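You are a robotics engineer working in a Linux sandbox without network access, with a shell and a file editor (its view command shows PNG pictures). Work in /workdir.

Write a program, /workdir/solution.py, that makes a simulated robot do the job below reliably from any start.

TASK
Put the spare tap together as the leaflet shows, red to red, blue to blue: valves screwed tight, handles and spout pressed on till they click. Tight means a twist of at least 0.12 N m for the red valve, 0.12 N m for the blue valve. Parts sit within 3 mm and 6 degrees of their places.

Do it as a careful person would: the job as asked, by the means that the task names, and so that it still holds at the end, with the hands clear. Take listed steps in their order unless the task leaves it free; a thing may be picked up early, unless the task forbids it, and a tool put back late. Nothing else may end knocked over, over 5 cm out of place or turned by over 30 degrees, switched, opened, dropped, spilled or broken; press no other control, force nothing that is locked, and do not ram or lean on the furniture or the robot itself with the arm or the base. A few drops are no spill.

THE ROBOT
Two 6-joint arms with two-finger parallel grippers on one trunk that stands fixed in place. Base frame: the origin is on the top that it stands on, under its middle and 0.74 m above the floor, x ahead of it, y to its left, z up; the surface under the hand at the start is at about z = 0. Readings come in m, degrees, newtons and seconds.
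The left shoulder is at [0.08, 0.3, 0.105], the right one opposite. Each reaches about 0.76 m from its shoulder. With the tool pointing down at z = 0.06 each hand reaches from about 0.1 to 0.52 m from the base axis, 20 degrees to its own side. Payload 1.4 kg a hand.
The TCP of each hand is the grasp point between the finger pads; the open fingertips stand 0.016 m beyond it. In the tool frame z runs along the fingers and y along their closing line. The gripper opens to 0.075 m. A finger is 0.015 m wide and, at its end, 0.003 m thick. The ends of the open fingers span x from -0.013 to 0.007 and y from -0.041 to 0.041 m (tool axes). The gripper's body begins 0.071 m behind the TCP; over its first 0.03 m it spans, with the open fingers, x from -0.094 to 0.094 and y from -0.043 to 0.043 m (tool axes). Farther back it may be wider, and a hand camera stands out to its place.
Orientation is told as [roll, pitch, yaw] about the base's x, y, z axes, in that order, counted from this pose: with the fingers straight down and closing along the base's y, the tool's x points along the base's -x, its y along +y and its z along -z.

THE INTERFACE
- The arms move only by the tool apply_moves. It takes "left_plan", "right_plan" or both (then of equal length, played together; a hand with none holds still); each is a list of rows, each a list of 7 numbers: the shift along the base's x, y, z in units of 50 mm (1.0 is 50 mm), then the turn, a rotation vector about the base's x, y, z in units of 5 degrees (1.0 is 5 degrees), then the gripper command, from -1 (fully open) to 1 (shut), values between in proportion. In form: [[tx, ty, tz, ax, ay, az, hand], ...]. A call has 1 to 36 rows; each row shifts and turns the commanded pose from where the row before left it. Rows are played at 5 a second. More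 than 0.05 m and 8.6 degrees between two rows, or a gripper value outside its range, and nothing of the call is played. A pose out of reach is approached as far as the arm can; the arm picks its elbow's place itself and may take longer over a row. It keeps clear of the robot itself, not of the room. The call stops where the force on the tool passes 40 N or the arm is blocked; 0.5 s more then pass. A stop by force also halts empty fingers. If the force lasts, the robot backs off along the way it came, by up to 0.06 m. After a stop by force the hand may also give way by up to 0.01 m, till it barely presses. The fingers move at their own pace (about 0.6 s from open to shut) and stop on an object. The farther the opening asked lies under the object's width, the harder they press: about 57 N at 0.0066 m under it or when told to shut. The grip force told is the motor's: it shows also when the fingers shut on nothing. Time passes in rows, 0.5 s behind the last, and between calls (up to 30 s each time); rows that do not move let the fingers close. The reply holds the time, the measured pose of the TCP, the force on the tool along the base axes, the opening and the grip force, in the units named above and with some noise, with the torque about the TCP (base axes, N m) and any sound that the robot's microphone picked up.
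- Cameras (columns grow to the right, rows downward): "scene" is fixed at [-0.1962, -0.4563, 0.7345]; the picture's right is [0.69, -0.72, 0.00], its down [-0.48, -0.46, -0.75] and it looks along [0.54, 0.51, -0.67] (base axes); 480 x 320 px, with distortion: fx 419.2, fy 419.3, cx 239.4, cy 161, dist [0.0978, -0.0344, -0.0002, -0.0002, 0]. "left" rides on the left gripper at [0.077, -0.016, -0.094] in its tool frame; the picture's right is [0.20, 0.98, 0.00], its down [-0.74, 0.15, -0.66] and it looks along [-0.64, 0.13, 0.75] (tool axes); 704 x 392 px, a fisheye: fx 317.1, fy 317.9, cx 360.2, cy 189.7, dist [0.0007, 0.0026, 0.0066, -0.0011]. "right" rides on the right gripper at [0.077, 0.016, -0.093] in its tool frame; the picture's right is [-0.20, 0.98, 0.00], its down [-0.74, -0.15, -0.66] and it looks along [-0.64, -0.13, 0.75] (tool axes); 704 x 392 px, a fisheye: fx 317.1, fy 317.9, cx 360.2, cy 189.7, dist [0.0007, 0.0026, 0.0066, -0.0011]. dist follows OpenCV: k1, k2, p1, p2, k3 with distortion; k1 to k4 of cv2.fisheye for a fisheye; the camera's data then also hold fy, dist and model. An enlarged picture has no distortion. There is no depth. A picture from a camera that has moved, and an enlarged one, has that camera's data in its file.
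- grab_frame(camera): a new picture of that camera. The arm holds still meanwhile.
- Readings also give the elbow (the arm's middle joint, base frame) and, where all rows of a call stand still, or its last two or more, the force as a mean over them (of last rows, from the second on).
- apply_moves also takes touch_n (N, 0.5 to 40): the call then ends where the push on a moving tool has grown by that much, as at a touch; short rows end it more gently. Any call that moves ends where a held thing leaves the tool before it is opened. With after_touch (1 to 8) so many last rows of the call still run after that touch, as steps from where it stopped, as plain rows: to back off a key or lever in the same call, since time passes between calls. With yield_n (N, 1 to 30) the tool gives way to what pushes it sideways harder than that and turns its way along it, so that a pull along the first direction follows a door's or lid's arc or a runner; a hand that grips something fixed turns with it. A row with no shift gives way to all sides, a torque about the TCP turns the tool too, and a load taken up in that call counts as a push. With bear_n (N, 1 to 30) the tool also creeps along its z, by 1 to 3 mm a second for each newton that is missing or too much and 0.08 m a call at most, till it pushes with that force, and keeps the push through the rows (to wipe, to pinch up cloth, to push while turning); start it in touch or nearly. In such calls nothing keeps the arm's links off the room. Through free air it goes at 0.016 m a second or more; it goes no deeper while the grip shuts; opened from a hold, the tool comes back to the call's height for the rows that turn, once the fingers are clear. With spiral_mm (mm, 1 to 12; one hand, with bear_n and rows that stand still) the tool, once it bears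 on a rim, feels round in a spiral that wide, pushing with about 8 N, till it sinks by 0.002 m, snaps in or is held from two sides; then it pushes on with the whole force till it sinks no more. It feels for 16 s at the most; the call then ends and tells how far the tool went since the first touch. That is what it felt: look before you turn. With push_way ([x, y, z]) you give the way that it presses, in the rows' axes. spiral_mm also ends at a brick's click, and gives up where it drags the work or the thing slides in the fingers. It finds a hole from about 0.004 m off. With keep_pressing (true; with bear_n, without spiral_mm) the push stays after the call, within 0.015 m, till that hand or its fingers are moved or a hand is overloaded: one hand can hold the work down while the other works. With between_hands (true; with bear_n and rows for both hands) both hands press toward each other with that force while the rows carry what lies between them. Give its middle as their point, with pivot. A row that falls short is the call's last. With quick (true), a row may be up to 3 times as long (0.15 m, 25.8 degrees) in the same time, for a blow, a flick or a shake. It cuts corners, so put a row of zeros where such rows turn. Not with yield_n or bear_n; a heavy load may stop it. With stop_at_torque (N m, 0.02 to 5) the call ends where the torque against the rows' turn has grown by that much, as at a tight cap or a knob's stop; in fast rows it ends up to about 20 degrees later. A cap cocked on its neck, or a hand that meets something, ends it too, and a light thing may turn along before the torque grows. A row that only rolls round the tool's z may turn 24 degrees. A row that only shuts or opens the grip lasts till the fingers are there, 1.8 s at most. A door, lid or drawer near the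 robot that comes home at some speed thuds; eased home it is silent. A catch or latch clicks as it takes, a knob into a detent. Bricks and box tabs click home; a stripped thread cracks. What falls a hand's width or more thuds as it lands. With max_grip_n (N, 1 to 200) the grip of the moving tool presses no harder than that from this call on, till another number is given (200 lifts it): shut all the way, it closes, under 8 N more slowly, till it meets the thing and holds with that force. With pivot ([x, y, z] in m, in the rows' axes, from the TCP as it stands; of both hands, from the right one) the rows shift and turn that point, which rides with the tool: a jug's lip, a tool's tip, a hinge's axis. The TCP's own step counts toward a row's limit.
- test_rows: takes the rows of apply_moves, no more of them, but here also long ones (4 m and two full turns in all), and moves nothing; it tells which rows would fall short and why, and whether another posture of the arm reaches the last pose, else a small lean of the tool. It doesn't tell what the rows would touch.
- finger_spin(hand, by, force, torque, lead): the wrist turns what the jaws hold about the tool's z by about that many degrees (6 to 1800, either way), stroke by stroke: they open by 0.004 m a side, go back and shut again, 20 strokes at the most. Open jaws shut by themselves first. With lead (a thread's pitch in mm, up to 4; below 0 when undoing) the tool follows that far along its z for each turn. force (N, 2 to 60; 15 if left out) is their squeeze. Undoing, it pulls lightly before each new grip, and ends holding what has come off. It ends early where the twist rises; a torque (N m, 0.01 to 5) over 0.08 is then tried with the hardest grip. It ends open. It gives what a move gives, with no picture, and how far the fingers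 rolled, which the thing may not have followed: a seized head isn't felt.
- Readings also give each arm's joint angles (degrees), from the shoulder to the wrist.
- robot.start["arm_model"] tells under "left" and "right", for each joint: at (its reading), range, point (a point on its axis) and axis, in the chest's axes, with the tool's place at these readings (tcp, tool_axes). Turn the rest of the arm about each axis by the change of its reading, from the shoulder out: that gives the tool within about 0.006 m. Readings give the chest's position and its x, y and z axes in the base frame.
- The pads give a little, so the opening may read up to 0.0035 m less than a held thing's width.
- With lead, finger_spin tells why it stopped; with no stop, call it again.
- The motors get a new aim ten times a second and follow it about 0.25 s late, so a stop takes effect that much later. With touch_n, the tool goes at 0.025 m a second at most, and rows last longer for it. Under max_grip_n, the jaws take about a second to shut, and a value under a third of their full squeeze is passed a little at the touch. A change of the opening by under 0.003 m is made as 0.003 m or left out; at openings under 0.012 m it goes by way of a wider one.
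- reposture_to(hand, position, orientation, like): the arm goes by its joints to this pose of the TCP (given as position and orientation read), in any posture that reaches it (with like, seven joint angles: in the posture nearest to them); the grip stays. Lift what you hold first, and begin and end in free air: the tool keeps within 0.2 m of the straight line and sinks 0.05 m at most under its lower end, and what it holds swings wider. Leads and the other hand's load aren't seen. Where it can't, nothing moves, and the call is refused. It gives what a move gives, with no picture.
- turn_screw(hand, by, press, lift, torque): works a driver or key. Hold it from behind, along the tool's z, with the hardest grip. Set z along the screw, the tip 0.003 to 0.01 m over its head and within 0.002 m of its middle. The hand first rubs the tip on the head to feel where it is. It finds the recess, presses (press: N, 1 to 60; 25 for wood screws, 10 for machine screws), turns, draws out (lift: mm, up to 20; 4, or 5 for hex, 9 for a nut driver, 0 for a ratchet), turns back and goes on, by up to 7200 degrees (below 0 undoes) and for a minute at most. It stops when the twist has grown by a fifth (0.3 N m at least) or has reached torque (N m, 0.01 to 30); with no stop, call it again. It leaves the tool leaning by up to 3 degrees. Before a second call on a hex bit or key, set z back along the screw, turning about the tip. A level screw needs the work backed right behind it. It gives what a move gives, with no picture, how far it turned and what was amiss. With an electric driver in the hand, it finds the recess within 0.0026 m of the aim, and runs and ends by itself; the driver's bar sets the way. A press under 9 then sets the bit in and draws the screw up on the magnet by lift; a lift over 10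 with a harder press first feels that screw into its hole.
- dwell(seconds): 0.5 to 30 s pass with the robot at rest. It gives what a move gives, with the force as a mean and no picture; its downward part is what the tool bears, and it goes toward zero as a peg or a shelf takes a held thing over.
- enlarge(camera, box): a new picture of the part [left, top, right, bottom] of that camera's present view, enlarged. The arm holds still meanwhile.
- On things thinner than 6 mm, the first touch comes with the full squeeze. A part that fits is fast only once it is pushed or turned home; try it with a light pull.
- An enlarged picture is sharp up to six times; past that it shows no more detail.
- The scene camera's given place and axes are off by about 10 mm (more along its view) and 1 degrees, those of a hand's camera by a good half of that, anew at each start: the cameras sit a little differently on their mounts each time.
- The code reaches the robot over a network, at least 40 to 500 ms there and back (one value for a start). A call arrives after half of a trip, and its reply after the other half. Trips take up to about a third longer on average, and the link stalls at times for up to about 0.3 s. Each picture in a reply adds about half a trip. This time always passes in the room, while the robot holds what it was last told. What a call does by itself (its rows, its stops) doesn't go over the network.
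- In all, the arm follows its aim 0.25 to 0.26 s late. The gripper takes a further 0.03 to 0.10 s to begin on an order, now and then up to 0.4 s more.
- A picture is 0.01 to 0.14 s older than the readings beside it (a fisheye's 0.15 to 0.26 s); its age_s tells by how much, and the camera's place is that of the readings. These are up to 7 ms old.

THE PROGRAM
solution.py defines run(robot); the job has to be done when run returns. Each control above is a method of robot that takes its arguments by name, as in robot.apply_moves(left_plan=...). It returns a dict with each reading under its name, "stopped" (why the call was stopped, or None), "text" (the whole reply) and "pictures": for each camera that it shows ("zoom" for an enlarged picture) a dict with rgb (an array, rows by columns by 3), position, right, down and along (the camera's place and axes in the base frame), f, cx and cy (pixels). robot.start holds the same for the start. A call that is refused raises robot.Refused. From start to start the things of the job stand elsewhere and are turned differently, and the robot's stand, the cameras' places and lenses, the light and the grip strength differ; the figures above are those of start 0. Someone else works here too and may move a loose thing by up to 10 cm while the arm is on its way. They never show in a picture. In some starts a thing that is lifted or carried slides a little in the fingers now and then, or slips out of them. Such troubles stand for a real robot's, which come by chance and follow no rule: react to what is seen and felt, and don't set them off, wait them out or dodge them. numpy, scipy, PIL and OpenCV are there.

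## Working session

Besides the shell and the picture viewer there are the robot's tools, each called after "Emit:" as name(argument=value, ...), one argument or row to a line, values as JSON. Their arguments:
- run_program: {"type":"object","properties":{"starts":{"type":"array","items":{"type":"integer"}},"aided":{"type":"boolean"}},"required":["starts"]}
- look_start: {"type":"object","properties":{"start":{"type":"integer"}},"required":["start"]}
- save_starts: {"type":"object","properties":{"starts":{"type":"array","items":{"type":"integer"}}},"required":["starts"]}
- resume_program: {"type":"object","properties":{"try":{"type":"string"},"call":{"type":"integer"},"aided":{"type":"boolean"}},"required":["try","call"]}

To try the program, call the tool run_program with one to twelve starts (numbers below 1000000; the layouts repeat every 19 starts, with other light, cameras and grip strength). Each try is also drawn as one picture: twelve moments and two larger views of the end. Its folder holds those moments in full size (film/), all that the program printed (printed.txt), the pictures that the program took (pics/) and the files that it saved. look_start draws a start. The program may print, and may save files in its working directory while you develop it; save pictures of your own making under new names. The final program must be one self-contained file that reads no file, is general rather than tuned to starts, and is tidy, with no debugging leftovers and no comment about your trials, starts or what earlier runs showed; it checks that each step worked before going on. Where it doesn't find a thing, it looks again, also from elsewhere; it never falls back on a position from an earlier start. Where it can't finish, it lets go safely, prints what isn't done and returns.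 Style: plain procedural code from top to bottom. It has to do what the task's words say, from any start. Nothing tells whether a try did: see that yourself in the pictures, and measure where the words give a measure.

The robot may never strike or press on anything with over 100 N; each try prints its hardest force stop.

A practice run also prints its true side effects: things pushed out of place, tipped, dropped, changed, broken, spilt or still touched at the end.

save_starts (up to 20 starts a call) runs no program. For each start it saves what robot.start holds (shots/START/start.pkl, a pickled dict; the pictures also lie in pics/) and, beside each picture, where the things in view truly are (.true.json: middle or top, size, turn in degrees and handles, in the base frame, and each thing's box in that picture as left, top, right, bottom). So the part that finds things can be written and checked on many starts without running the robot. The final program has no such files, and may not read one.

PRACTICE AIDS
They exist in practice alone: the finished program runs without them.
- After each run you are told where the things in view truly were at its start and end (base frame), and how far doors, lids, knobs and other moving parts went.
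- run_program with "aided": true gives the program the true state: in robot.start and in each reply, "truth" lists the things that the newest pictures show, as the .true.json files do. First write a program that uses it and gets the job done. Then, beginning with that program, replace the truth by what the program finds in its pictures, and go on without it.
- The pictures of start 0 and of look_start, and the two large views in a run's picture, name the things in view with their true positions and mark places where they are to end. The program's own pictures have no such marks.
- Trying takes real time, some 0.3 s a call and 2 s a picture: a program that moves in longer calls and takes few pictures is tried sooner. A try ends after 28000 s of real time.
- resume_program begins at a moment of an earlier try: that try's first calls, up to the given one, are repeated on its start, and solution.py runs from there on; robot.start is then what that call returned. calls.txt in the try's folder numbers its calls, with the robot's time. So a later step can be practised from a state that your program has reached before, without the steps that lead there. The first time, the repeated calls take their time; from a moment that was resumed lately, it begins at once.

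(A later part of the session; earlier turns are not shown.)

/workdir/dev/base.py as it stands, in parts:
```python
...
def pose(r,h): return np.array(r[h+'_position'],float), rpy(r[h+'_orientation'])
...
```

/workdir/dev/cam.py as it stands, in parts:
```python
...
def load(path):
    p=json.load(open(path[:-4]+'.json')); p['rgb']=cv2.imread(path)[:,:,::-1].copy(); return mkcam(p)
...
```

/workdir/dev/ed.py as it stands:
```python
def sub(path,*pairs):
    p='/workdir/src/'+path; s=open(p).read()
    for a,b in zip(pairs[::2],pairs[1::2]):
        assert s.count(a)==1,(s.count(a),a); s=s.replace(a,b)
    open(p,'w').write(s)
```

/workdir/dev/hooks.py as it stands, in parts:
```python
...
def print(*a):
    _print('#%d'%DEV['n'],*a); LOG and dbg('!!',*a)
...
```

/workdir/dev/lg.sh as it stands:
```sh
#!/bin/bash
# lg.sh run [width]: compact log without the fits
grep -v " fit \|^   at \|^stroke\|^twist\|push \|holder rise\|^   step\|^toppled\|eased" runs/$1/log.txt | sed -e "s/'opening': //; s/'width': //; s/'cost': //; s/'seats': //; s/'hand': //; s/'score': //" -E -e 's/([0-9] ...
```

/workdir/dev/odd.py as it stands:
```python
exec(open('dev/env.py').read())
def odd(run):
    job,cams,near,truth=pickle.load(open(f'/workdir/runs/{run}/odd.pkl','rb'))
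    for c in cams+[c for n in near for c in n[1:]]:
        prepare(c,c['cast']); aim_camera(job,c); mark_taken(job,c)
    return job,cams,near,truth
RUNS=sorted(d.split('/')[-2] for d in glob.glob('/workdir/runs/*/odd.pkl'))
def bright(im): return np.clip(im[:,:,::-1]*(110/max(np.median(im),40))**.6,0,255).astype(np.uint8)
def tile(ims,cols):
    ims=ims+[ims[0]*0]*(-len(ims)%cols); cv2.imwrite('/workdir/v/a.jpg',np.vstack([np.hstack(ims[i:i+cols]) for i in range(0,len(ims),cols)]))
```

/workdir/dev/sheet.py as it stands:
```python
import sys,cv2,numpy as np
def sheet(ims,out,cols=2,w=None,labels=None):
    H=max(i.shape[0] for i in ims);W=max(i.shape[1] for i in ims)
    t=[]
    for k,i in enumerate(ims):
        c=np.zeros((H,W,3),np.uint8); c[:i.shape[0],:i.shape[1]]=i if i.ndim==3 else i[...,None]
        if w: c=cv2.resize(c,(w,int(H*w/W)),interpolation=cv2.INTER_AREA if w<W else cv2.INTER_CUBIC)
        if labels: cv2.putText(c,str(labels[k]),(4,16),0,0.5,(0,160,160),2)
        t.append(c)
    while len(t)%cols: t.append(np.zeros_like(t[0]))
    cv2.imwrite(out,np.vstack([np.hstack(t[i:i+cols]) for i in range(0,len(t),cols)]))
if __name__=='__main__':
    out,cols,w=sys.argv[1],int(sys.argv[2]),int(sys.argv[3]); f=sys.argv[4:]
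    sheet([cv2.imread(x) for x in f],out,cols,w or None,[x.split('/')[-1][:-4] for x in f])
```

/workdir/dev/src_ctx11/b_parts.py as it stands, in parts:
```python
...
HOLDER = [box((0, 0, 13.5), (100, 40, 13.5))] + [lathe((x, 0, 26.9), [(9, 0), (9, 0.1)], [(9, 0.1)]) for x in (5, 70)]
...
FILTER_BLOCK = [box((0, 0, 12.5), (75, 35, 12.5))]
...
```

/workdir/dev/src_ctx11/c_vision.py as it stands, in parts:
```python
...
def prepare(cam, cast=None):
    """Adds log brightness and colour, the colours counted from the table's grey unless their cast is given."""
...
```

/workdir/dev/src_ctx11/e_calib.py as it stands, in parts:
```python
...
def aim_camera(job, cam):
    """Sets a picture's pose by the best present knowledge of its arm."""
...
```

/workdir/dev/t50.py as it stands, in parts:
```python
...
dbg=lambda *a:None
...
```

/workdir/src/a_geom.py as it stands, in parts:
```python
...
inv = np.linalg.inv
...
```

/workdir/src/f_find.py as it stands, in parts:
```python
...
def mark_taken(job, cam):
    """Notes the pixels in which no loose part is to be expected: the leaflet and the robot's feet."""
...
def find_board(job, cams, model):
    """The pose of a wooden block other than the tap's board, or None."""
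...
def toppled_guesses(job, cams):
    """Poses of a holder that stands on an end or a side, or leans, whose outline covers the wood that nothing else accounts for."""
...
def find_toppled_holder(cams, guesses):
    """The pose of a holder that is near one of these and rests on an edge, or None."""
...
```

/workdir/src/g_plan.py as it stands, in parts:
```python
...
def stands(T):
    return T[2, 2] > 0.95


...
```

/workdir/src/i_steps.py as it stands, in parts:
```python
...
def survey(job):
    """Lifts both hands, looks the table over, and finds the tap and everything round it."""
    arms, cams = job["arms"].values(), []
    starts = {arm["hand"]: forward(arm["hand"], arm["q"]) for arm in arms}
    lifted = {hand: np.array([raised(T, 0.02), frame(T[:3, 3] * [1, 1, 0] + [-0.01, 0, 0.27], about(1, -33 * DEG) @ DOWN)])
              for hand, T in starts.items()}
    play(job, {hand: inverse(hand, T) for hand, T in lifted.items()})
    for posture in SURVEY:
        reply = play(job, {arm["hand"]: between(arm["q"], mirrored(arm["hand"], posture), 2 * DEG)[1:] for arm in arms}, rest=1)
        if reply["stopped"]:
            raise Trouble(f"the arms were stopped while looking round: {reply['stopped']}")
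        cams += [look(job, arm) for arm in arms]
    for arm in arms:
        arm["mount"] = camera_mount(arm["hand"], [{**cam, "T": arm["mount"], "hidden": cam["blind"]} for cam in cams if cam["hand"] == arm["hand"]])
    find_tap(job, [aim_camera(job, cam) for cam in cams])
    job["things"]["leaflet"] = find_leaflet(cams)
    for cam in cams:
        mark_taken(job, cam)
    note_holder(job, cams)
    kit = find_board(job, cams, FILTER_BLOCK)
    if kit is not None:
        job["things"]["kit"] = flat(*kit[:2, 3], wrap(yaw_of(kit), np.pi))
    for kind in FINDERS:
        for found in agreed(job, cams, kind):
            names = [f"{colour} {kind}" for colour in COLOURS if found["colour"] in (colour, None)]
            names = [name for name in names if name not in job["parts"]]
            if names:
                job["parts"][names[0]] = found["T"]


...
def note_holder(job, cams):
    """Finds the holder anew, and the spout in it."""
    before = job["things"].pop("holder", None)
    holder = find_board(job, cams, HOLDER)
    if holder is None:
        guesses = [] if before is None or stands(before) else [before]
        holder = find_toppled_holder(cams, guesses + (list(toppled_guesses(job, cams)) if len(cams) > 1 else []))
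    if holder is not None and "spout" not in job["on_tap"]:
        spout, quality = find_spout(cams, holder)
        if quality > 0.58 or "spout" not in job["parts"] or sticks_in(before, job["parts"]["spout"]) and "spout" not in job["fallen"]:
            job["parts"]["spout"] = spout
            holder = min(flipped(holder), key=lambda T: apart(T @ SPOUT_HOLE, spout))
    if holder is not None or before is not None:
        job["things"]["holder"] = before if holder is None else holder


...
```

```bash
cd /workdir; dev/lg.sh 044_start41 | grep -v "^miss"
```

```text
in socket? 0.0
likeliest spout [0.54 0.53 0.53 0.53 0.47 0.38 0.35 0.35 0.34 0.34] [ 312.42 -359.25 15.12] [ 0.16 0.98 -0.12]
spout {0.04, 0.01, 0.13, False, 0.35, 'right', 'to_seat': False} [0. 1. 0.] [ 0.36 -0.56 0.01]
gap 0.01 0.01 [-1.2 -1. 7.3]
slide -12.23 -11.50 [ 2.09 -1.17 10.39 -0.42 0.71 -83.9 ] 31.31
 out 0.0 [ 1.16 -0.65 11.17] lean 1.27 drag -28.19
 out 6.0 [ 0.53 -1.03 16.17] lean 0.64 drag -27.10
 out 11.99 [ 0.16 -0.51 22.57] lean 0.85 drag -27.55
 out 18.0 [ 2.05 -2.15 25.97] lean -0.98 drag -24.87
 out 24.00 [ 0.17 -1.05 34.27] lean -0.65 drag -25.99
 #517 right {'bear_n': 2} F [-0.4, 0.4, -1.2] gap 0.01 | 
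put down [-0.61 0.31 -0.16 0.28 -0.03 0.17]
in socket? 0.0
spout {0.04, 0.01, 1.0, True, 0.58, 'right', 'to_seat': True} [ 0.77 0. -0.64] [ 0.29 -0.11 0.08]
gap 0.01 0.01 [ 0.3 -0.6 0.3]
 #539 right {} F [1.4, 0.0, 0.3] gap 0.0 | stopped in row 4 (right hand): the held thing left the tool
!! spout: the right arm was stopped on its way: stopped in row 4 (right hand): the held thing left the tool; the commanded pose is
in socket? 0.0
likeliest spout [0.71 0.67 0.67 0.67 0.43 0.43 0.36 0.32 0.31 0.31] [ 361.41 -466.78 11.78] [-0.03 1. -0.06]
spout {0.04, 0.01, 1.0, True, 0.63, 'right', 'to_seat': True} [ 0.77 0. -0.64] [ 0.29 -0.11 0.08]
gap 0.01 0.01 [0.4 0.4 0.5]
== mark over_spout call 561 t 1162.8
onlooker [0.57, 0.56, 0.57]
== mark lined_lying call 591 t 1193.9
 #600 right {'bear_n': 4} F [-1.1, -0.5, 3.5] gap 0.01 | 
socket [ 1.64 -4.36 1.65 -2.55 -1.01 -0.48]
in socket? 0.72
spout {0.04, 0.01, 0.12, True, 1.87, 'right', 'to_seat': True} [ 0.34 0. -0.94] [ 0.29 -0.11 0.08]
gap 0.01 0.01 [ 0.4 -0.1 -0.2]
 sunk [ 0.26 -0.95 4.08 0.66 3.46 -0.32]
 #633 right {} F [1.8, -0.2, 11.8] gap 0.01 | heard: snap
== mark on_spout call 636 t 1264.2
seat spout [-0.1 -0.13 0.64 0.37 0.15 -1.46]
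!! True
```

View /workdir/runs/044_start41/film.png

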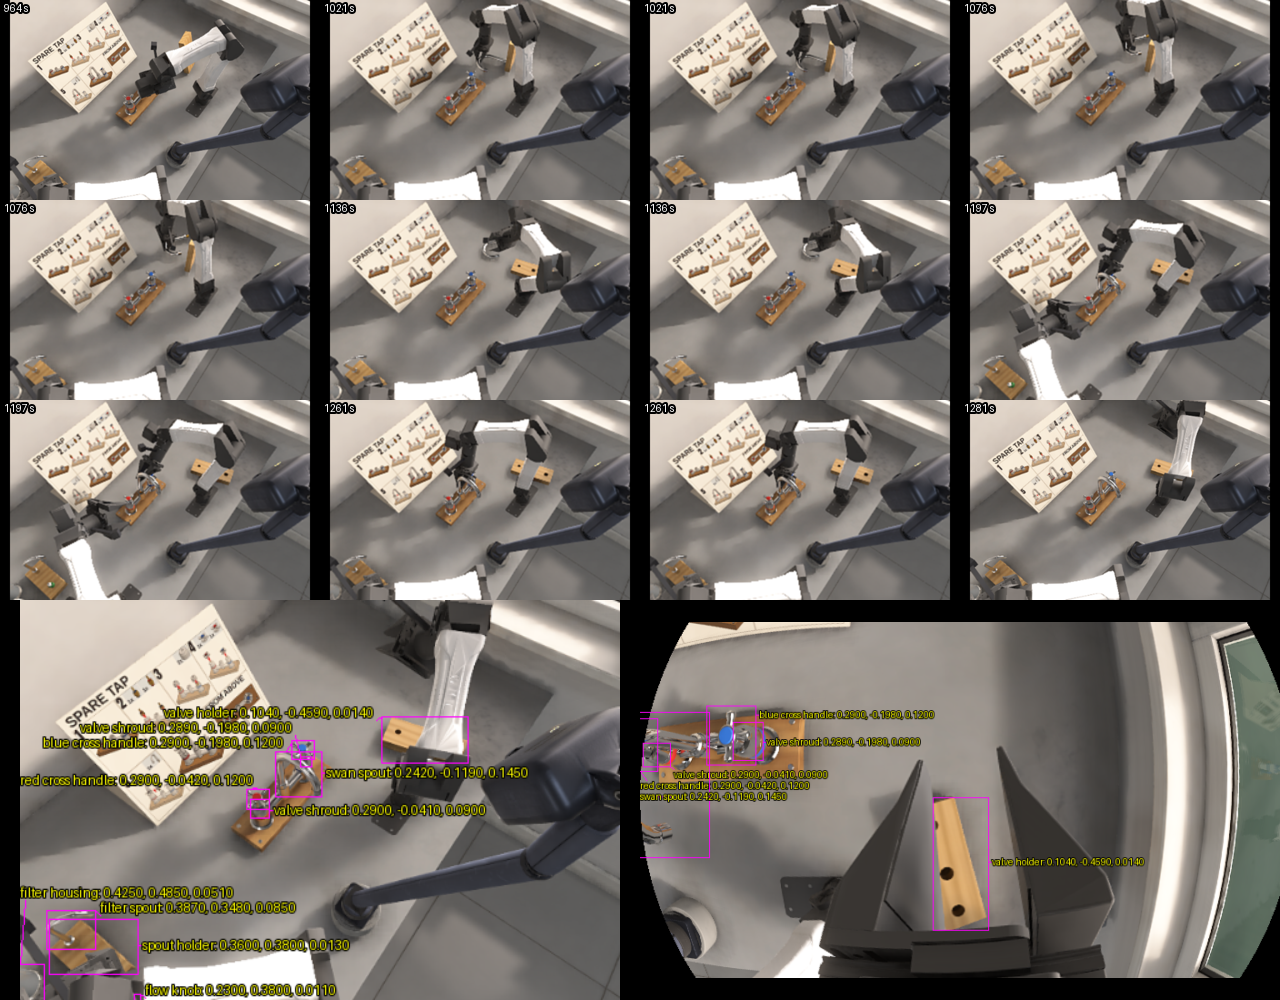

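```bash
cd /workdir; grep -n "toppled\|fit holder\|put down\|^spout\|#5\|!!" runs/044_start41/log.txt | cut -c1-110 | sed -n 1,40p; sed -n 55,95p runs/044_start41/calls.txt | awk '{printf "%s:%s:%s ",$1,$2,substr($4,1,5)}'; ls runs/044_start41/pics | head -80 | tr '\n' ' '; ls runs/044_start41/ | grep "^d0[2-4]" | tr '\n' ' '
```

```text
2:toppled [0.59]
6:spout {'opening': 0.04, 'width': 0.018, 'cost': 0.13333333333333333, 'seats': False, 'score': 0.352668270182
17:   d012 fit holder q=0.83 n=128 moved [ 1.4  6.7  7.9  3.8  2.6 -0.1]
22:   d016 fit holder q=0.77 n=128 moved [-0.3 -0.4  0.3 -0.   1.3  0.1]
27:   d020 fit holder q=0.78 n=123 moved [-0.6 -1.4  0.6  0.2  0.6 -0.2]
32:   d024 fit holder q=0.76 n=125 moved [-0.5 -1.8  0.4  0.3  0.9  0. ]
37:   d028 fit holder q=0.77 n=123 moved [-0.7 -1.7  0.8  0.4 -1.  -0.6]
42:   d032 fit holder q=0.76 n=116 moved [-0.8 -1.3  0.1  0.4 -0.7 -0.6]
51:   #517 right {'bear_n': 2} F [-0.4, 0.4, -1.2] gap 0.0194 | 
52:put down [-0.61  0.31 -0.16  0.28 -0.03  0.17]
58:spout {'opening': 0.04, 'width': 0.018, 'cost': 1.0, 'seats': True, 'score': 0.5817676833685939, 'hand': 'r
67:   #539 right {} F [1.4, 0.0, 0.3] gap 0.0 | stopped in row 4 (right hand): the held thing left the tool
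68:!! spout: the right arm was stopped on its way: stopped in row 4 (right hand): the held thing left the tool
70:toppled []
74:spout {'opening': 0.04, 'width': 0.018, 'cost': 1.0, 'seats': True, 'score': 0.631970828542719, 'hand': 'ri
151:spout {'opening': 0.046, 'width': 0.018, 'cost': 0.12323340196099458, 'seats': True, 'score': 1.8767665980
176:!! True
55:178.8:enlar 56:185.1:apply 57:185.2:grab_ 58:185.5:enlar 59:209.1:apply 60:209.9:apply 61:210.1:grab_ 62:217.1:apply 63:217.2:grab_ 64:221.9:apply 65:222.2:grab_ 66:222.8:enlar 67:232.4:apply 68:238.0:apply 69:238.1:grab_ 70:241.0:apply 71:241.1:grab_ 72:243.5:apply 73:246.0:apply 74:246.2:grab_ 75:248.9:apply 76:249.1:grab_ 77:254.2:apply 78:254.3:grab_ 79:256.2:enlar 80:258.6:apply 81:266.8:apply 82:273.9:apply 83:274.0:grab_ 84:275.2:enlar 85:277.5:apply 86:278.8:apply 87:278.9:grab_ 88:280.1:enlar 89:282.4:apply 90:283.6:apply 91:284.9:apply 92:286.2:apply 93:287.5:apply 94:289.1:apply 95:289.3:grab_ 492_zoom.json 492_zoom.png 495_right.json 495_right.png 496_zoom.json 496_zoom.png 498_right.json 498_right.png 499_zoom.json 499_zoom.png 502_right.json 502_right.png 503_zoom.json 503_zoom.png 505_right.json 505_right.png 506_zoom.json 506_zoom.png 512_right.json 512_right.png 513_zoom.json 513_zoom.png 519_right.json 519_right.png 520_zoom.json 520_zoom.png 527_right.json 527_right.png 528_zoom.json 528_zoom.png 535_right.json 535_right.png 536_zoom.json 536_zoom.png 545_right.json 545_right.png 546_zoom.json 546_zoom.png 553_right.json 553_right.png 554_zoom.json 554_zoom.png 556_right.json 556_right.png 557_zoom.json 557_zoom.png 559_right.json 559_right.png 560_zoom.json 560_zoom.png 567_right.json 567_right.png 568_zoom.json 568_zoom.png 572_right.json 572_right.png 573_zoom.json 573_zoom.png 576_right.json 576_right.png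 577_zoom.json 577_zoom.png 583_right.json 583_right.png 584_zoom.json 584_zoom.png 587_right.json 587_right.png 588_zoom.json 588_zoom.png 590_right.json 590_right.png 591_zoom.json 591_zoom.png 595_right.json 595_right.png 596_zoom.json 596_zoom.png 601_right.json 601_right.png d020_483_holder.jpg d021_490_spout.jpg d022_490_spout.jpg d023_491_spout.jpg d024_491_holder.jpg d025_500_spout.jpg d026_500_spout.jpg d027_501_spout.jpg d028_501_holder.jpg d029_508_spout.jpg d030_508_spout.jpg d031_509_spout.jpg d032_509_holder.jpg d033_511_spout.jpg d034_511_spout.jpg d035_512_spout.jpg d036_514_spout.jpg d037_514_spout.jpg d038_515_spout.jpg d039_521_spout.jpg d040_521_spout.jpg d041_521_spout.jpg d042_522_spout.jpg d043_526_spout.jpg d044_527_spout.jpg d045_530_spout.jpg d046_531_spout.jpg d047_537_spout.jpg d048_537_spout.jpg d049_538_spout.jpg 
```

```bash
cd /workdir; R=runs/044_start41; awk '$1>=510 && $1<=548{printf "%s:%s:%s ",$1,$2,substr($4,1,5)}' $R/calls.txt; python3 dev/sheet.py v/a.jpg 3 500 $R/d032* $R/d033* $R/d036* $R/d039* $R/d043* $R/d045* $R/d047* $R/d050* $R/d051*
```

```text
510:1065.7:apply 511:1065.9:grab_ 512:1066.8:enlar 513:1072.0:apply 514:1072.2:grab_ 515:1073.6:enlar 516:1076.2:apply 517:1078.7:apply 518:1080.0:apply 519:1081.6:apply 520:1089.2:apply 521:1089.3:grab_ 522:1090.9:enlar 523:1094.6:apply 524:1102.5:apply 525:1105.0:apply 526:1105.1:grab_ 527:1105.7:enlar 528:1107.7:apply 529:1109.0:apply 530:1109.1:grab_ 531:1109.9:enlar 532:1111.8:apply 533:1113.1:apply 534:1114.4:apply 535:1115.7:apply 536:1117.3:apply 537:1117.5:grab_ 538:1118.3:enlar 539:1120.5:apply 540:1124.7:apply 541:1124.9:grab_ 542:1125.8:enlar 543:1128.7:apply 544:1128.8:grab_ 545:1129.1:enlar 546:1135.8:apply 547:1140.3:apply 548:1140.5:grab_ 
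```

View /workdir/v/a.jpg

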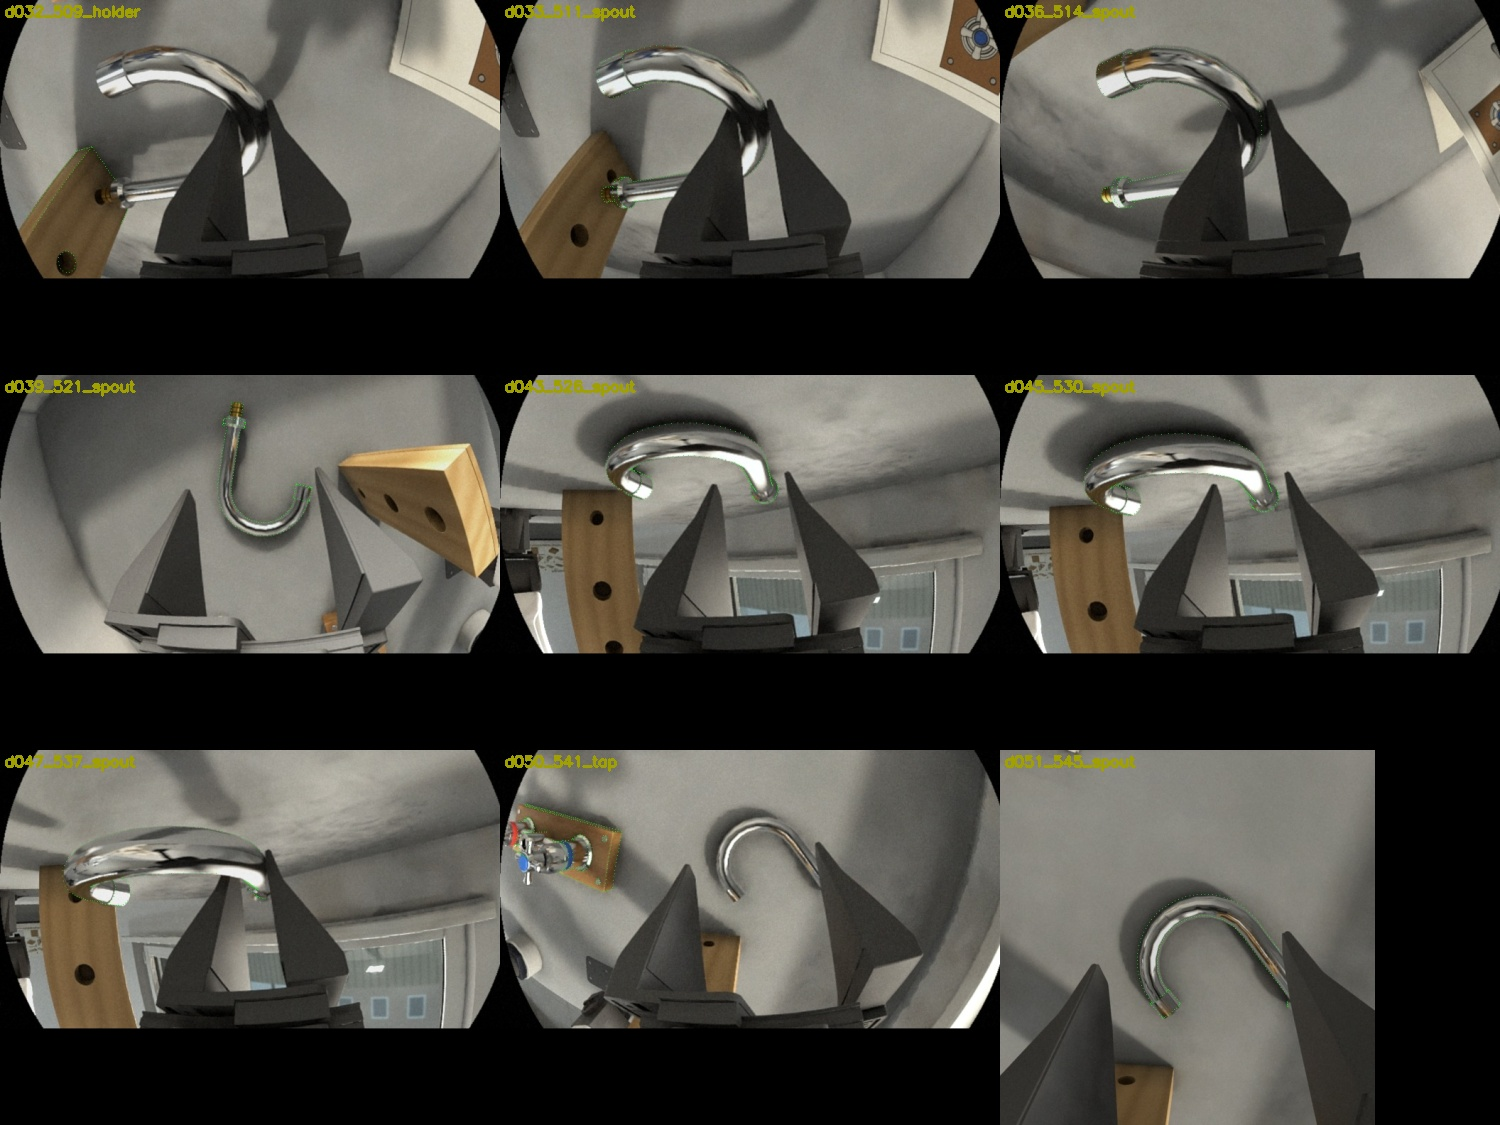

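```bash
cd /workdir; grep -n "def find_board" -A22 src/f_find.py; grep -n "def toppled_guesses" -B1 -A40 src/f_find.py; cat > /tmp/t.py <<'EOF'
exec(open('dev/odd.py').read())
job,fits=pickle.load(open('runs/044_start41/dev.pkl','rb'))
for f in fits:
    if f['k'] in (33,36,39,43,47,51,60) :
        b=[s for s in f['cam'].get('screen',[]) if s['kind']=='box' and abs(s['half'][0]-.1)<1e-6]
        print(f['k'],[(s['T'][:3,3].round(3),s['T'][:3,0].round(2)) for s in b])
EOF
python3 /tmp/t.py
```

```text
137:def find_board(job, cams, model):
138-    """The pose of a wooden block other than the tap's board, or None."""
139-    half, tried = model[0]["half"], []
140-    for cam in cams:
141-        for T in boards(cam, half[:2], 2 * half[2], 3):
142-            if room_to(fixtures(job), raised(T, 0.01)[None, :3, 3], 0.0) > 0.02 and on_free_table(cam, T[:3, 3]):
143-                for turn in (0, np.pi)[:len(model)]:
144-                    fitted, quality, _ = fit([cam], model, T @ flat(0, 0, turn), ON_TABLE, (7, 5, 3, 1.5))
145-                    tried.append((quality * in_view(cam, model, fitted) ** 0.5, on_table(fitted)))
146-    scores = [sum(q ** 4 for q, B in tried if apart(A, B) < 0.015) * quality for quality, A in tried]
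147-    return tried[np.argmax(scores)][1] if tried and tried[np.argmax(scores)][0] > 0.5 else None
148-
149-
150-def breed(poses, points, play, fitness):
151-    """Varies the fittest of many poses less and less, keeping the lowest of their points on the table or, by play, just off it."""
152-    for spread in (1, 0.5, 0.35, 0.25, 0.17, 0.12, 0.08):
153-        chance = CHANCE.normal(size=(2, len(poses), 3)) * spread
154-        poses = frame(poses[:, :3, 3] + 0.035 * chance[0], rot(22 * DEG * chance[1]) @ poses[:, :3, :3])
155-        low = apply(poses, points)[..., 2].min(1)
156-        poses[:, 2, 3] += np.clip(low, play[0], play[1] if spread < 1 else play[0]) - low
157-        poses = np.resize(poses[np.argsort(-fitness(poses))[:int(300 * spread)]], poses.shape)
158-    return poses[:4]
159-
163-
164:def toppled_guesses(job, cams):
165-    """Poses of a holder that stands on an end or a side, or leans, whose outline covers the wood that nothing else accounts for."""
166-    half, cells = HOLDER[0]["half"], [(np.arange(n) + 0.5) * 2 / n - 1 for n in (10, 4, 2)]
167-    axes, skin = zip(*((k, p) for k in range(3) for p in product(*cells[:k], (-1, 1), *cells[k + 1:])))
168-    skin, normals = half * skin, np.diag((10, 4, 2) / half)[list(axes)]
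169-    known = placed(TAP[:1], job["tap"]) + (placed(FILTER_BLOCK, job["things"]["kit"]) if "kit" in job["things"] else [])
170-    maps = []
171-    for cam in cams:
172-        wood = is_wood(cam) - 1.0 * ((cam["yellow"] < 0.1) | (cam["red"] < 0.04))
173-        wood = cv2.GaussianBlur(wood * ~(cam["hidden"] | cam["taken"] | model_mask(cam, known, np.eye(4), 12)), (0, 0), 3)
174-        maps += [(cam, wood)] * int((wood > 0.8).sum() > 600)
175-
176-    def fitness(poses):
177-        covered = 0
178-        for cam, wood in maps:
179-            sight, uv = (inv(poses) @ cam["T"][:, 3])[:, None, :3] - skin, project(cam, apply(poses, skin))
180-            covered += (np.abs((sight * normals).sum(-1)) / norm(sight, axis=-1) ** 3 * sample(wood, uv) * shows(cam, uv)).sum(1)
181-        return covered * (1 - np.abs(poses[:, 2, :3]).min(1))
182-
183-    for (cam, wood), axis in product(maps, (0, 1)):
184-        places = on_level(cam, CHANCE.choice(np.argwhere(wood.T > 0.8), 3000), 0.1)
185-        poses = frame(places, about(2, CHANCE.random(3000) * np.pi) @ about(axis, 90 * DEG))
186-        yield breed(poses, HOLDER_CORNERS, (0, 0), fitness)[0] @ inv(HOLDER[0]["T"])
187-
188-
189-def find_toppled_holder(cams, guesses):
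190-    """The pose of a holder that is near one of these and rests on an edge, or None."""
191-    tried = []
192-    for guess, cam in product(guesses, cams):
193-        if in_view(cam, HOLDER[:1], guess) > 0.3:
194-            T, quality, _ = fit_anyhow(cam, HOLDER[:1], guess, 16)
195-            low = apply(T @ HOLDER[0]["T"], HOLDER_CORNERS)[:, 2].min()
196-            tried.append((quality * in_view(cam, HOLDER[:1], T) ** 0.5 - 5 * abs(low) - np.abs(T[2, :3]).min(), raised(T, -low)))
197-    quality, T = max(tried, key=lambda pair: pair[0], default=(0, None))
198-    dbg("toppled", np.round(sorted(q for q, _ in tried)[::-1][:6], 2))
199-    return T if quality > 0.4 else None
200-
201-
202-ON_TABLE = [0.02, 0.02, 0.003, 0.7 * DEG, 0.7 * DEG, 8 * DEG]
203-
204-
33 [(array([ 0.23, -0.42,  0.1 ]), array([0.01, 0.01, 1.  ]))]
36 [(array([ 0.23, -0.42,  0.1 ]), array([0.01, 0.01, 1.  ]))]
39 [(array([ 0.12, -0.33,  0.01]), array([ 0.71, -0.71,  0.  ]))]
43 [(array([ 0.12, -0.33,  0.01]), array([ 0.71, -0.71,  0.  ]))]
47 [(array([ 0.12, -0.33,  0.01]), array([ 0.71, -0.71,  0.  ]))]
51 [(array([ 0.12, -0.33,  0.01]), array([ 0.71, -0.71,  0.  ]))]
60 [(array([ 0.12, -0.33,  0.01]), array([ 0.71, -0.71,  0.  ]))]
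```

```bash
cd /workdir; cat > /tmp/e5.py <<'EOF'
exec(open('dev/ed.py').read())
sub('f_find.py', '''    """The pose of a wooden block other than the tap's board, or None."""
    half, tried = model[0]["half"], []
''', '''    """How surely there is a wooden block other than the tap's board that lies flat, and its pose."""
    half, tried = model[0]["half"], [(0.0, np.eye(4))]
''', '''    return tried[np.argmax(scores)][1] if tried and tried[np.argmax(scores)][0] > 0.5 else None
''', '''    return tried[np.argmax(scores)]
''',
'''    """The pose of a holder that is near one of these and rests on an edge, or None."""''',
'''    """How surely there is a holder near one of these poses that rests on an edge, and its pose."""''',
'''    quality, T = max(tried, key=lambda pair: pair[0], default=(0, None))
    dbg("toppled", np.round(sorted(q for q, _ in tried)[::-1][:6], 2))
    return T if quality > 0.4 else None
''', '''    return max(tried, key=lambda pair: pair[0], default=(0.0, None))


def find_holder(job, cams, before):
    """The pose of the holder, flat or toppled, whichever agrees better with the pictures, or None."""
    flat_quality, lying = find_board(job, cams, HOLDER)
    guesses = [] if before is None or stands(before) else [before]
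    quality, toppled = find_toppled_holder(cams, guesses + (list(toppled_guesses(job, cams)) if len(cams) > 1 and flat_quality < 0.65 else []))
    dbg("holder flat/toppled", round(flat_quality, 2), round(quality, 2))
    if flat_quality > max(0.5, quality + 0.05 * len(guesses) - 0.02):
        return lying
    return toppled if quality > 0.4 else None
''')
sub('i_steps.py', '''    holder = find_board(job, cams, HOLDER)
    if holder is None:
        guesses = [] if before is None or stands(before) else [before]
        holder = find_toppled_holder(cams, guesses + (list(toppled_guesses(job, cams)) if len(cams) > 1 else []))
''', '''    holder = find_holder(job, cams, before)
''', '''    kit = find_board(job, cams, FILTER_BLOCK)
    if kit is not None:
''', '''    quality, kit = find_board(job, cams, FILTER_BLOCK)
    if quality > 0.5:
''')
EOF
python3 /tmp/e5.py; cat dev/t50.py | head -40; cat dev/util.py | head -40; cat > /tmp/t.py <<'EOF'
exec(open('dev/odd.py').read())
job,fits=pickle.load(open('runs/044_start41/dev.pkl','rb'))
before=None
for f in fits:
    b=[s for s in f['cam'].get('screen',[]) if s['kind']=='box' and abs(s['half'][0]-.1)<1e-6]
    if f['k']==36: before=b[0]['T']@inv(HOLDER[0]['T'])
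    if f['k'] in (39,50):
        c=dict(f['cam']); prepare(c,c['cast']); aim_camera(job,c); mark_taken(job,c); c.pop('screen',0); job['things'].pop('holder',None)
        T=find_holder(job,[c],before); print(f['k'],None if T is None else T[:3].round(2))
EOF
python3 /tmp/t.py
```

```text
# shroud finder ranks over all cached surveys
exec(open('dev/odd.py').read())
def one(tag,job,cams,truth):
    job['things']=th={}; job['parts']={}; job.setdefault('on_tap',set()); job.setdefault('fallen',set())
    for a in job['arms'].values(): a['load']=None
    th['leaflet']=find_leaflet(cams)
    for c in cams: mark_taken(job,c)
    note_holder(job,cams); T=find_board(job,cams,FILTER_BLOCK)
    if T is not None: th['kit']=flat(*T[:2,3],wrap(yaw_of(T),np.pi))
    for k in('valve','handle'):
        for f in agreed(job,cams,k):
            job['parts'].setdefault(f['colour']+' '+k,f['T'])
    F=agreed(job,cams,'shroud'); S=job['parts'].get('spout')
    sp=[t['centre'] for t in truth if t['name']=='swan spout']
    print(tag,' '.join(('*' if any(norm(f['T'][:2,3]-t['centre'][:2])<.025 for t in truth if t['name']=='valve shroud') else '')+'%.2f'%f['score'] for f in F[:6]),'| spout',round(norm(apply(S,[.048,0,.063])-sp[0])*1e3) if sp and S is not None else None,'holder',stands(th['holder']) if 'holder' in th else None,flush=True)
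dbg=lambda *a:None
sh=lambda *P:[{'name':'valve shroud','centre':np.array(p)} for p in P]
for s in sys.argv[1:]:
    if s=='39': job,cams,_,_=odd('040_start39'); one(s,job,cams,sh((.142,.243),(.229,.424)))
    elif s in('22','41'): job,cams,_,_=odd('035_start'+s); one(s,job,cams,sh((.192,.127),(.111,-.036)))
    else: one(s,*survey(int(s)))
import pickle,glob,sys,time,json
sys.path.insert(0,'/workdir/dev')
from sheet import sheet
np.set_printoptions(precision=2,suppress=True,linewidth=200,legacy="1.25")
def show(*a): pass
dbg=print
SC=np.array([1e3]*3+[1/DEG]*3)
def draw(cam,items,scale=1,gain=1,mask=False):
    im=cam['rgb'][:,:,::-1].astype(float)*gain
    if mask: im[cam['hidden']]=im[cam['hidden']]*.6+[60,0,0]
    im=cv2.resize(np.clip(im,0,255).astype(np.uint8),None,fx=scale,fy=scale,interpolation=cv2.INTER_CUBIC)
    for model,T in items:
        X,D=edges_in(cam,model,T,3)
        for u in (project(cam,apply(T,X))+.5)*scale-.5: cv2.circle(im,(int(round(u[0])),int(round(u[1]))),0 if scale<3 else 1,(0,255,0),-1)
    return im
def read_tool(r,h): return frame(r[h+'_position'],Rotation.from_euler('xyz',r[h+'_orientation'],degrees=True).as_matrix()@DOWN)
def views(path):
    out=[]; hist={h:[] for h in HANDS}
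    for n,k,r in pickle.load(open(path+'/log.pkl','rb')):
        if 'left_position' in r:
            R=r
            for h in HANDS: hist[h].append(inverse(h,read_tool(r,h)))
        if n in('grab_frame','enlarge') and k['camera']!='scene':
            h=k['camera']; c=prepare(camera_of(list(r['pictures'].values())[0])); c.update(hand=h,tool=read_tool(R,h),gap=R[h+'_finger_gap'],hist=list(hist[h]),truth=r.get('truth')); out.append(c)
    return out
def refine(data,fn,G,spread,sigmas=(3,2,1.5,1,1,1),px=3):
    G=dict(G); G0=dict(G); keys=list(spread); groups=[]
    for d in data:
        if not any(d['g'] is g for g in groups): groups.append(d['g'])
    N=len(keys)+6*len(groups)
    for sigma in sigmas:
      for it in range(2):
        H=np.zeros((N,N)); b=np.zeros(N); q=[]
        for d in data:
            c=d['c']; T=d['g']['T']; o=len(keys)+6*[g is d['g'] for g in groups].index(True)
            eye=apply(inv(T),c['T'][:3,3]); step=px*d.get('k',1)*norm(eye)/c['f'][0]; m=fn(G)
            X,D=outline(m,eye,step); ok=shows(c,project(c,apply(T,X)))&in_sight(m,X,eye)
            uv,n=with_normals(c,T,X[ok],D[ok]); e,w=nearest_edges(c,uv,n,sigma*d.get('k',1)); q.append(w.mean())
            J=np.zeros((len(uv),N))
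            for i,k in enumerate(keys):
holder flat/toppled 0.52 0.83
39 [[ 0.    0.3   0.95  0.22]
 [ 0.02 -0.95  0.3  -0.43]
 [ 1.    0.02 -0.01  0.1 ]]
holder flat/toppled 0.0 0.0
50 None
```

```bash
cd /workdir; sed -i "s/note_holder(job,cams); T=find_board(job,cams,FILTER_BLOCK)/note_holder(job,cams); kq,T=find_board(job,cams,FILTER_BLOCK); T=T if kq>.5 else None; print(' kit %.2f'%kq,end=' ')/; s/^dbg=lambda \*a:None/dbg=lambda *a:print(*a[1:],end=' | ') if 'holder' in str(a[0]) else None/" dev/t50.py; (python3 dev/t50.py 0 1 2 3 4 5 6 7 8 9 22 > /tmp/a.txt 2>&1 & python3 dev/t50.py 10 11 12 13 14 15 16 17 18 39 41 > /tmp/b.txt 2>&1; wait); cat /tmp/a.txt /tmp/b.txt
```

```text
0.83 0.0 |  kit 0.70 0 *1.53 *0.98 0.25 0.10 0.07 0.06 | spout 4 holder True
0.8 0.0 |  kit 0.73 1 *1.05 *0.79 0.19 0.15 0.09 0.09 | spout 5 holder True
0.8 0.0 |  kit 0.70 2 *1.01 *0.83 0.34 0.22 0.16 0.16 | spout 10 holder True
0.47 0.58 |  kit 0.79 3 *1.49 *1.47 0.34 0.14 0.13 0.10 | spout 10 holder False
0.71 0.0 |  kit 0.67 4 *1.06 *1.03 0.11 | spout 9 holder True
0.81 0.0 |  kit 0.74 5 *1.63 *1.10 0.13 0.12 0.12 0.11 | spout 2 holder True
0.8 0.0 |  kit 0.62 6 *0.63 *0.61 0.34 0.19 0.18 0.16 | spout 3 holder True
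0.83 0.0 |  kit 0.71 7 *1.36 *1.31 0.19 0.17 0.04 | spout 10 holder True
0.82 0.0 |  kit 0.77 8 *1.71 *1.69 0.18 0.15 0.09 | spout 3 holder True
0.87 0.0 |  kit 0.65 9 *1.54 *0.67 0.10 0.10 0.04 0.04 | spout 7 holder True
0.44 0.71 |  kit 0.80 22 *1.54 *1.48 0.30 0.15 0.09 0.03 | spout None holder False
0.81 0.0 |  kit 0.60 10 *1.20 *1.16 0.19 0.11 0.07 0.06 | spout 9 holder True
0.85 0.0 |  kit 0.75 11 *1.05 *0.87 0.33 0.12 0.08 0.06 | spout 7 holder True
0.84 0.0 |  kit 0.70 12 *1.36 *1.08 0.10 0.06 0.04 0.03 | spout 5 holder True
0.85 0.0 |  kit 0.82 13 *1.55 *1.31 0.21 *0.19 0.16 0.13 | spout 21 holder True
0.85 0.0 |  kit 0.72 14 *1.55 *0.62 0.08 0.03 0.02 | spout 6 holder True
0.76 0.0 |  kit 0.62 15 *1.55 *0.62 0.27 0.11 0.10 0.09 | spout 12 holder True
0.78 0.0 |  kit 0.60 16 *0.63 *0.55 0.24 0.10 0.05 0.05 | spout 5 holder True
0.82 0.0 |  kit 0.72 17 *1.46 *0.91 0.11 0.10 0.08 0.08 | spout 10 holder True
0.81 0.0 |  kit 0.68 18 *1.65 *1.01 0.11 0.10 0.10 0.07 | spout 9 holder True
0.84 0.0 |  kit 0.68 39 *0.85 *0.56 0.18 0.17 0.13 0.11 | spout None holder True
0.44 0.73 |  kit 0.81 41 *1.60 *1.46 0.25 0.22 0.22 0.17 | spout None holder False
```

```bash
cd /workdir; python3 - <<'EOF'
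exec(open('dev/ed.py').read())
sub('f_find.py','max(0.5, quality + 0.05 * len(guesses) - 0.02)','max(0.58, quality - 0.02)')
EOF
cat dev/exp6.py; dev/build.sh dev/exp6.py
```

```text
def run(robot):
    if 'BLOB' in globals():
        job,x=restore(robot,BLOB); job.setdefault('fallen',set()); job.setdefault('doubts',[])
        for a in job['arms'].values(): a.setdefault('failed',[])
    else:
        job=new_job(robot); survey(job); job['done']=[]
        dbg({k:(T[:3,3]*1e3).round() for k,T in job['parts'].items()})
    for name in ORDER:
        if name not in job['done']:
            mark(job,name.replace(' ','_'))
            if not fit_part(job,name): print('NOT DONE',name); break
            job['done'].append(name)
    clear_hands(job)
    print('DONE',len(job['done']))
```

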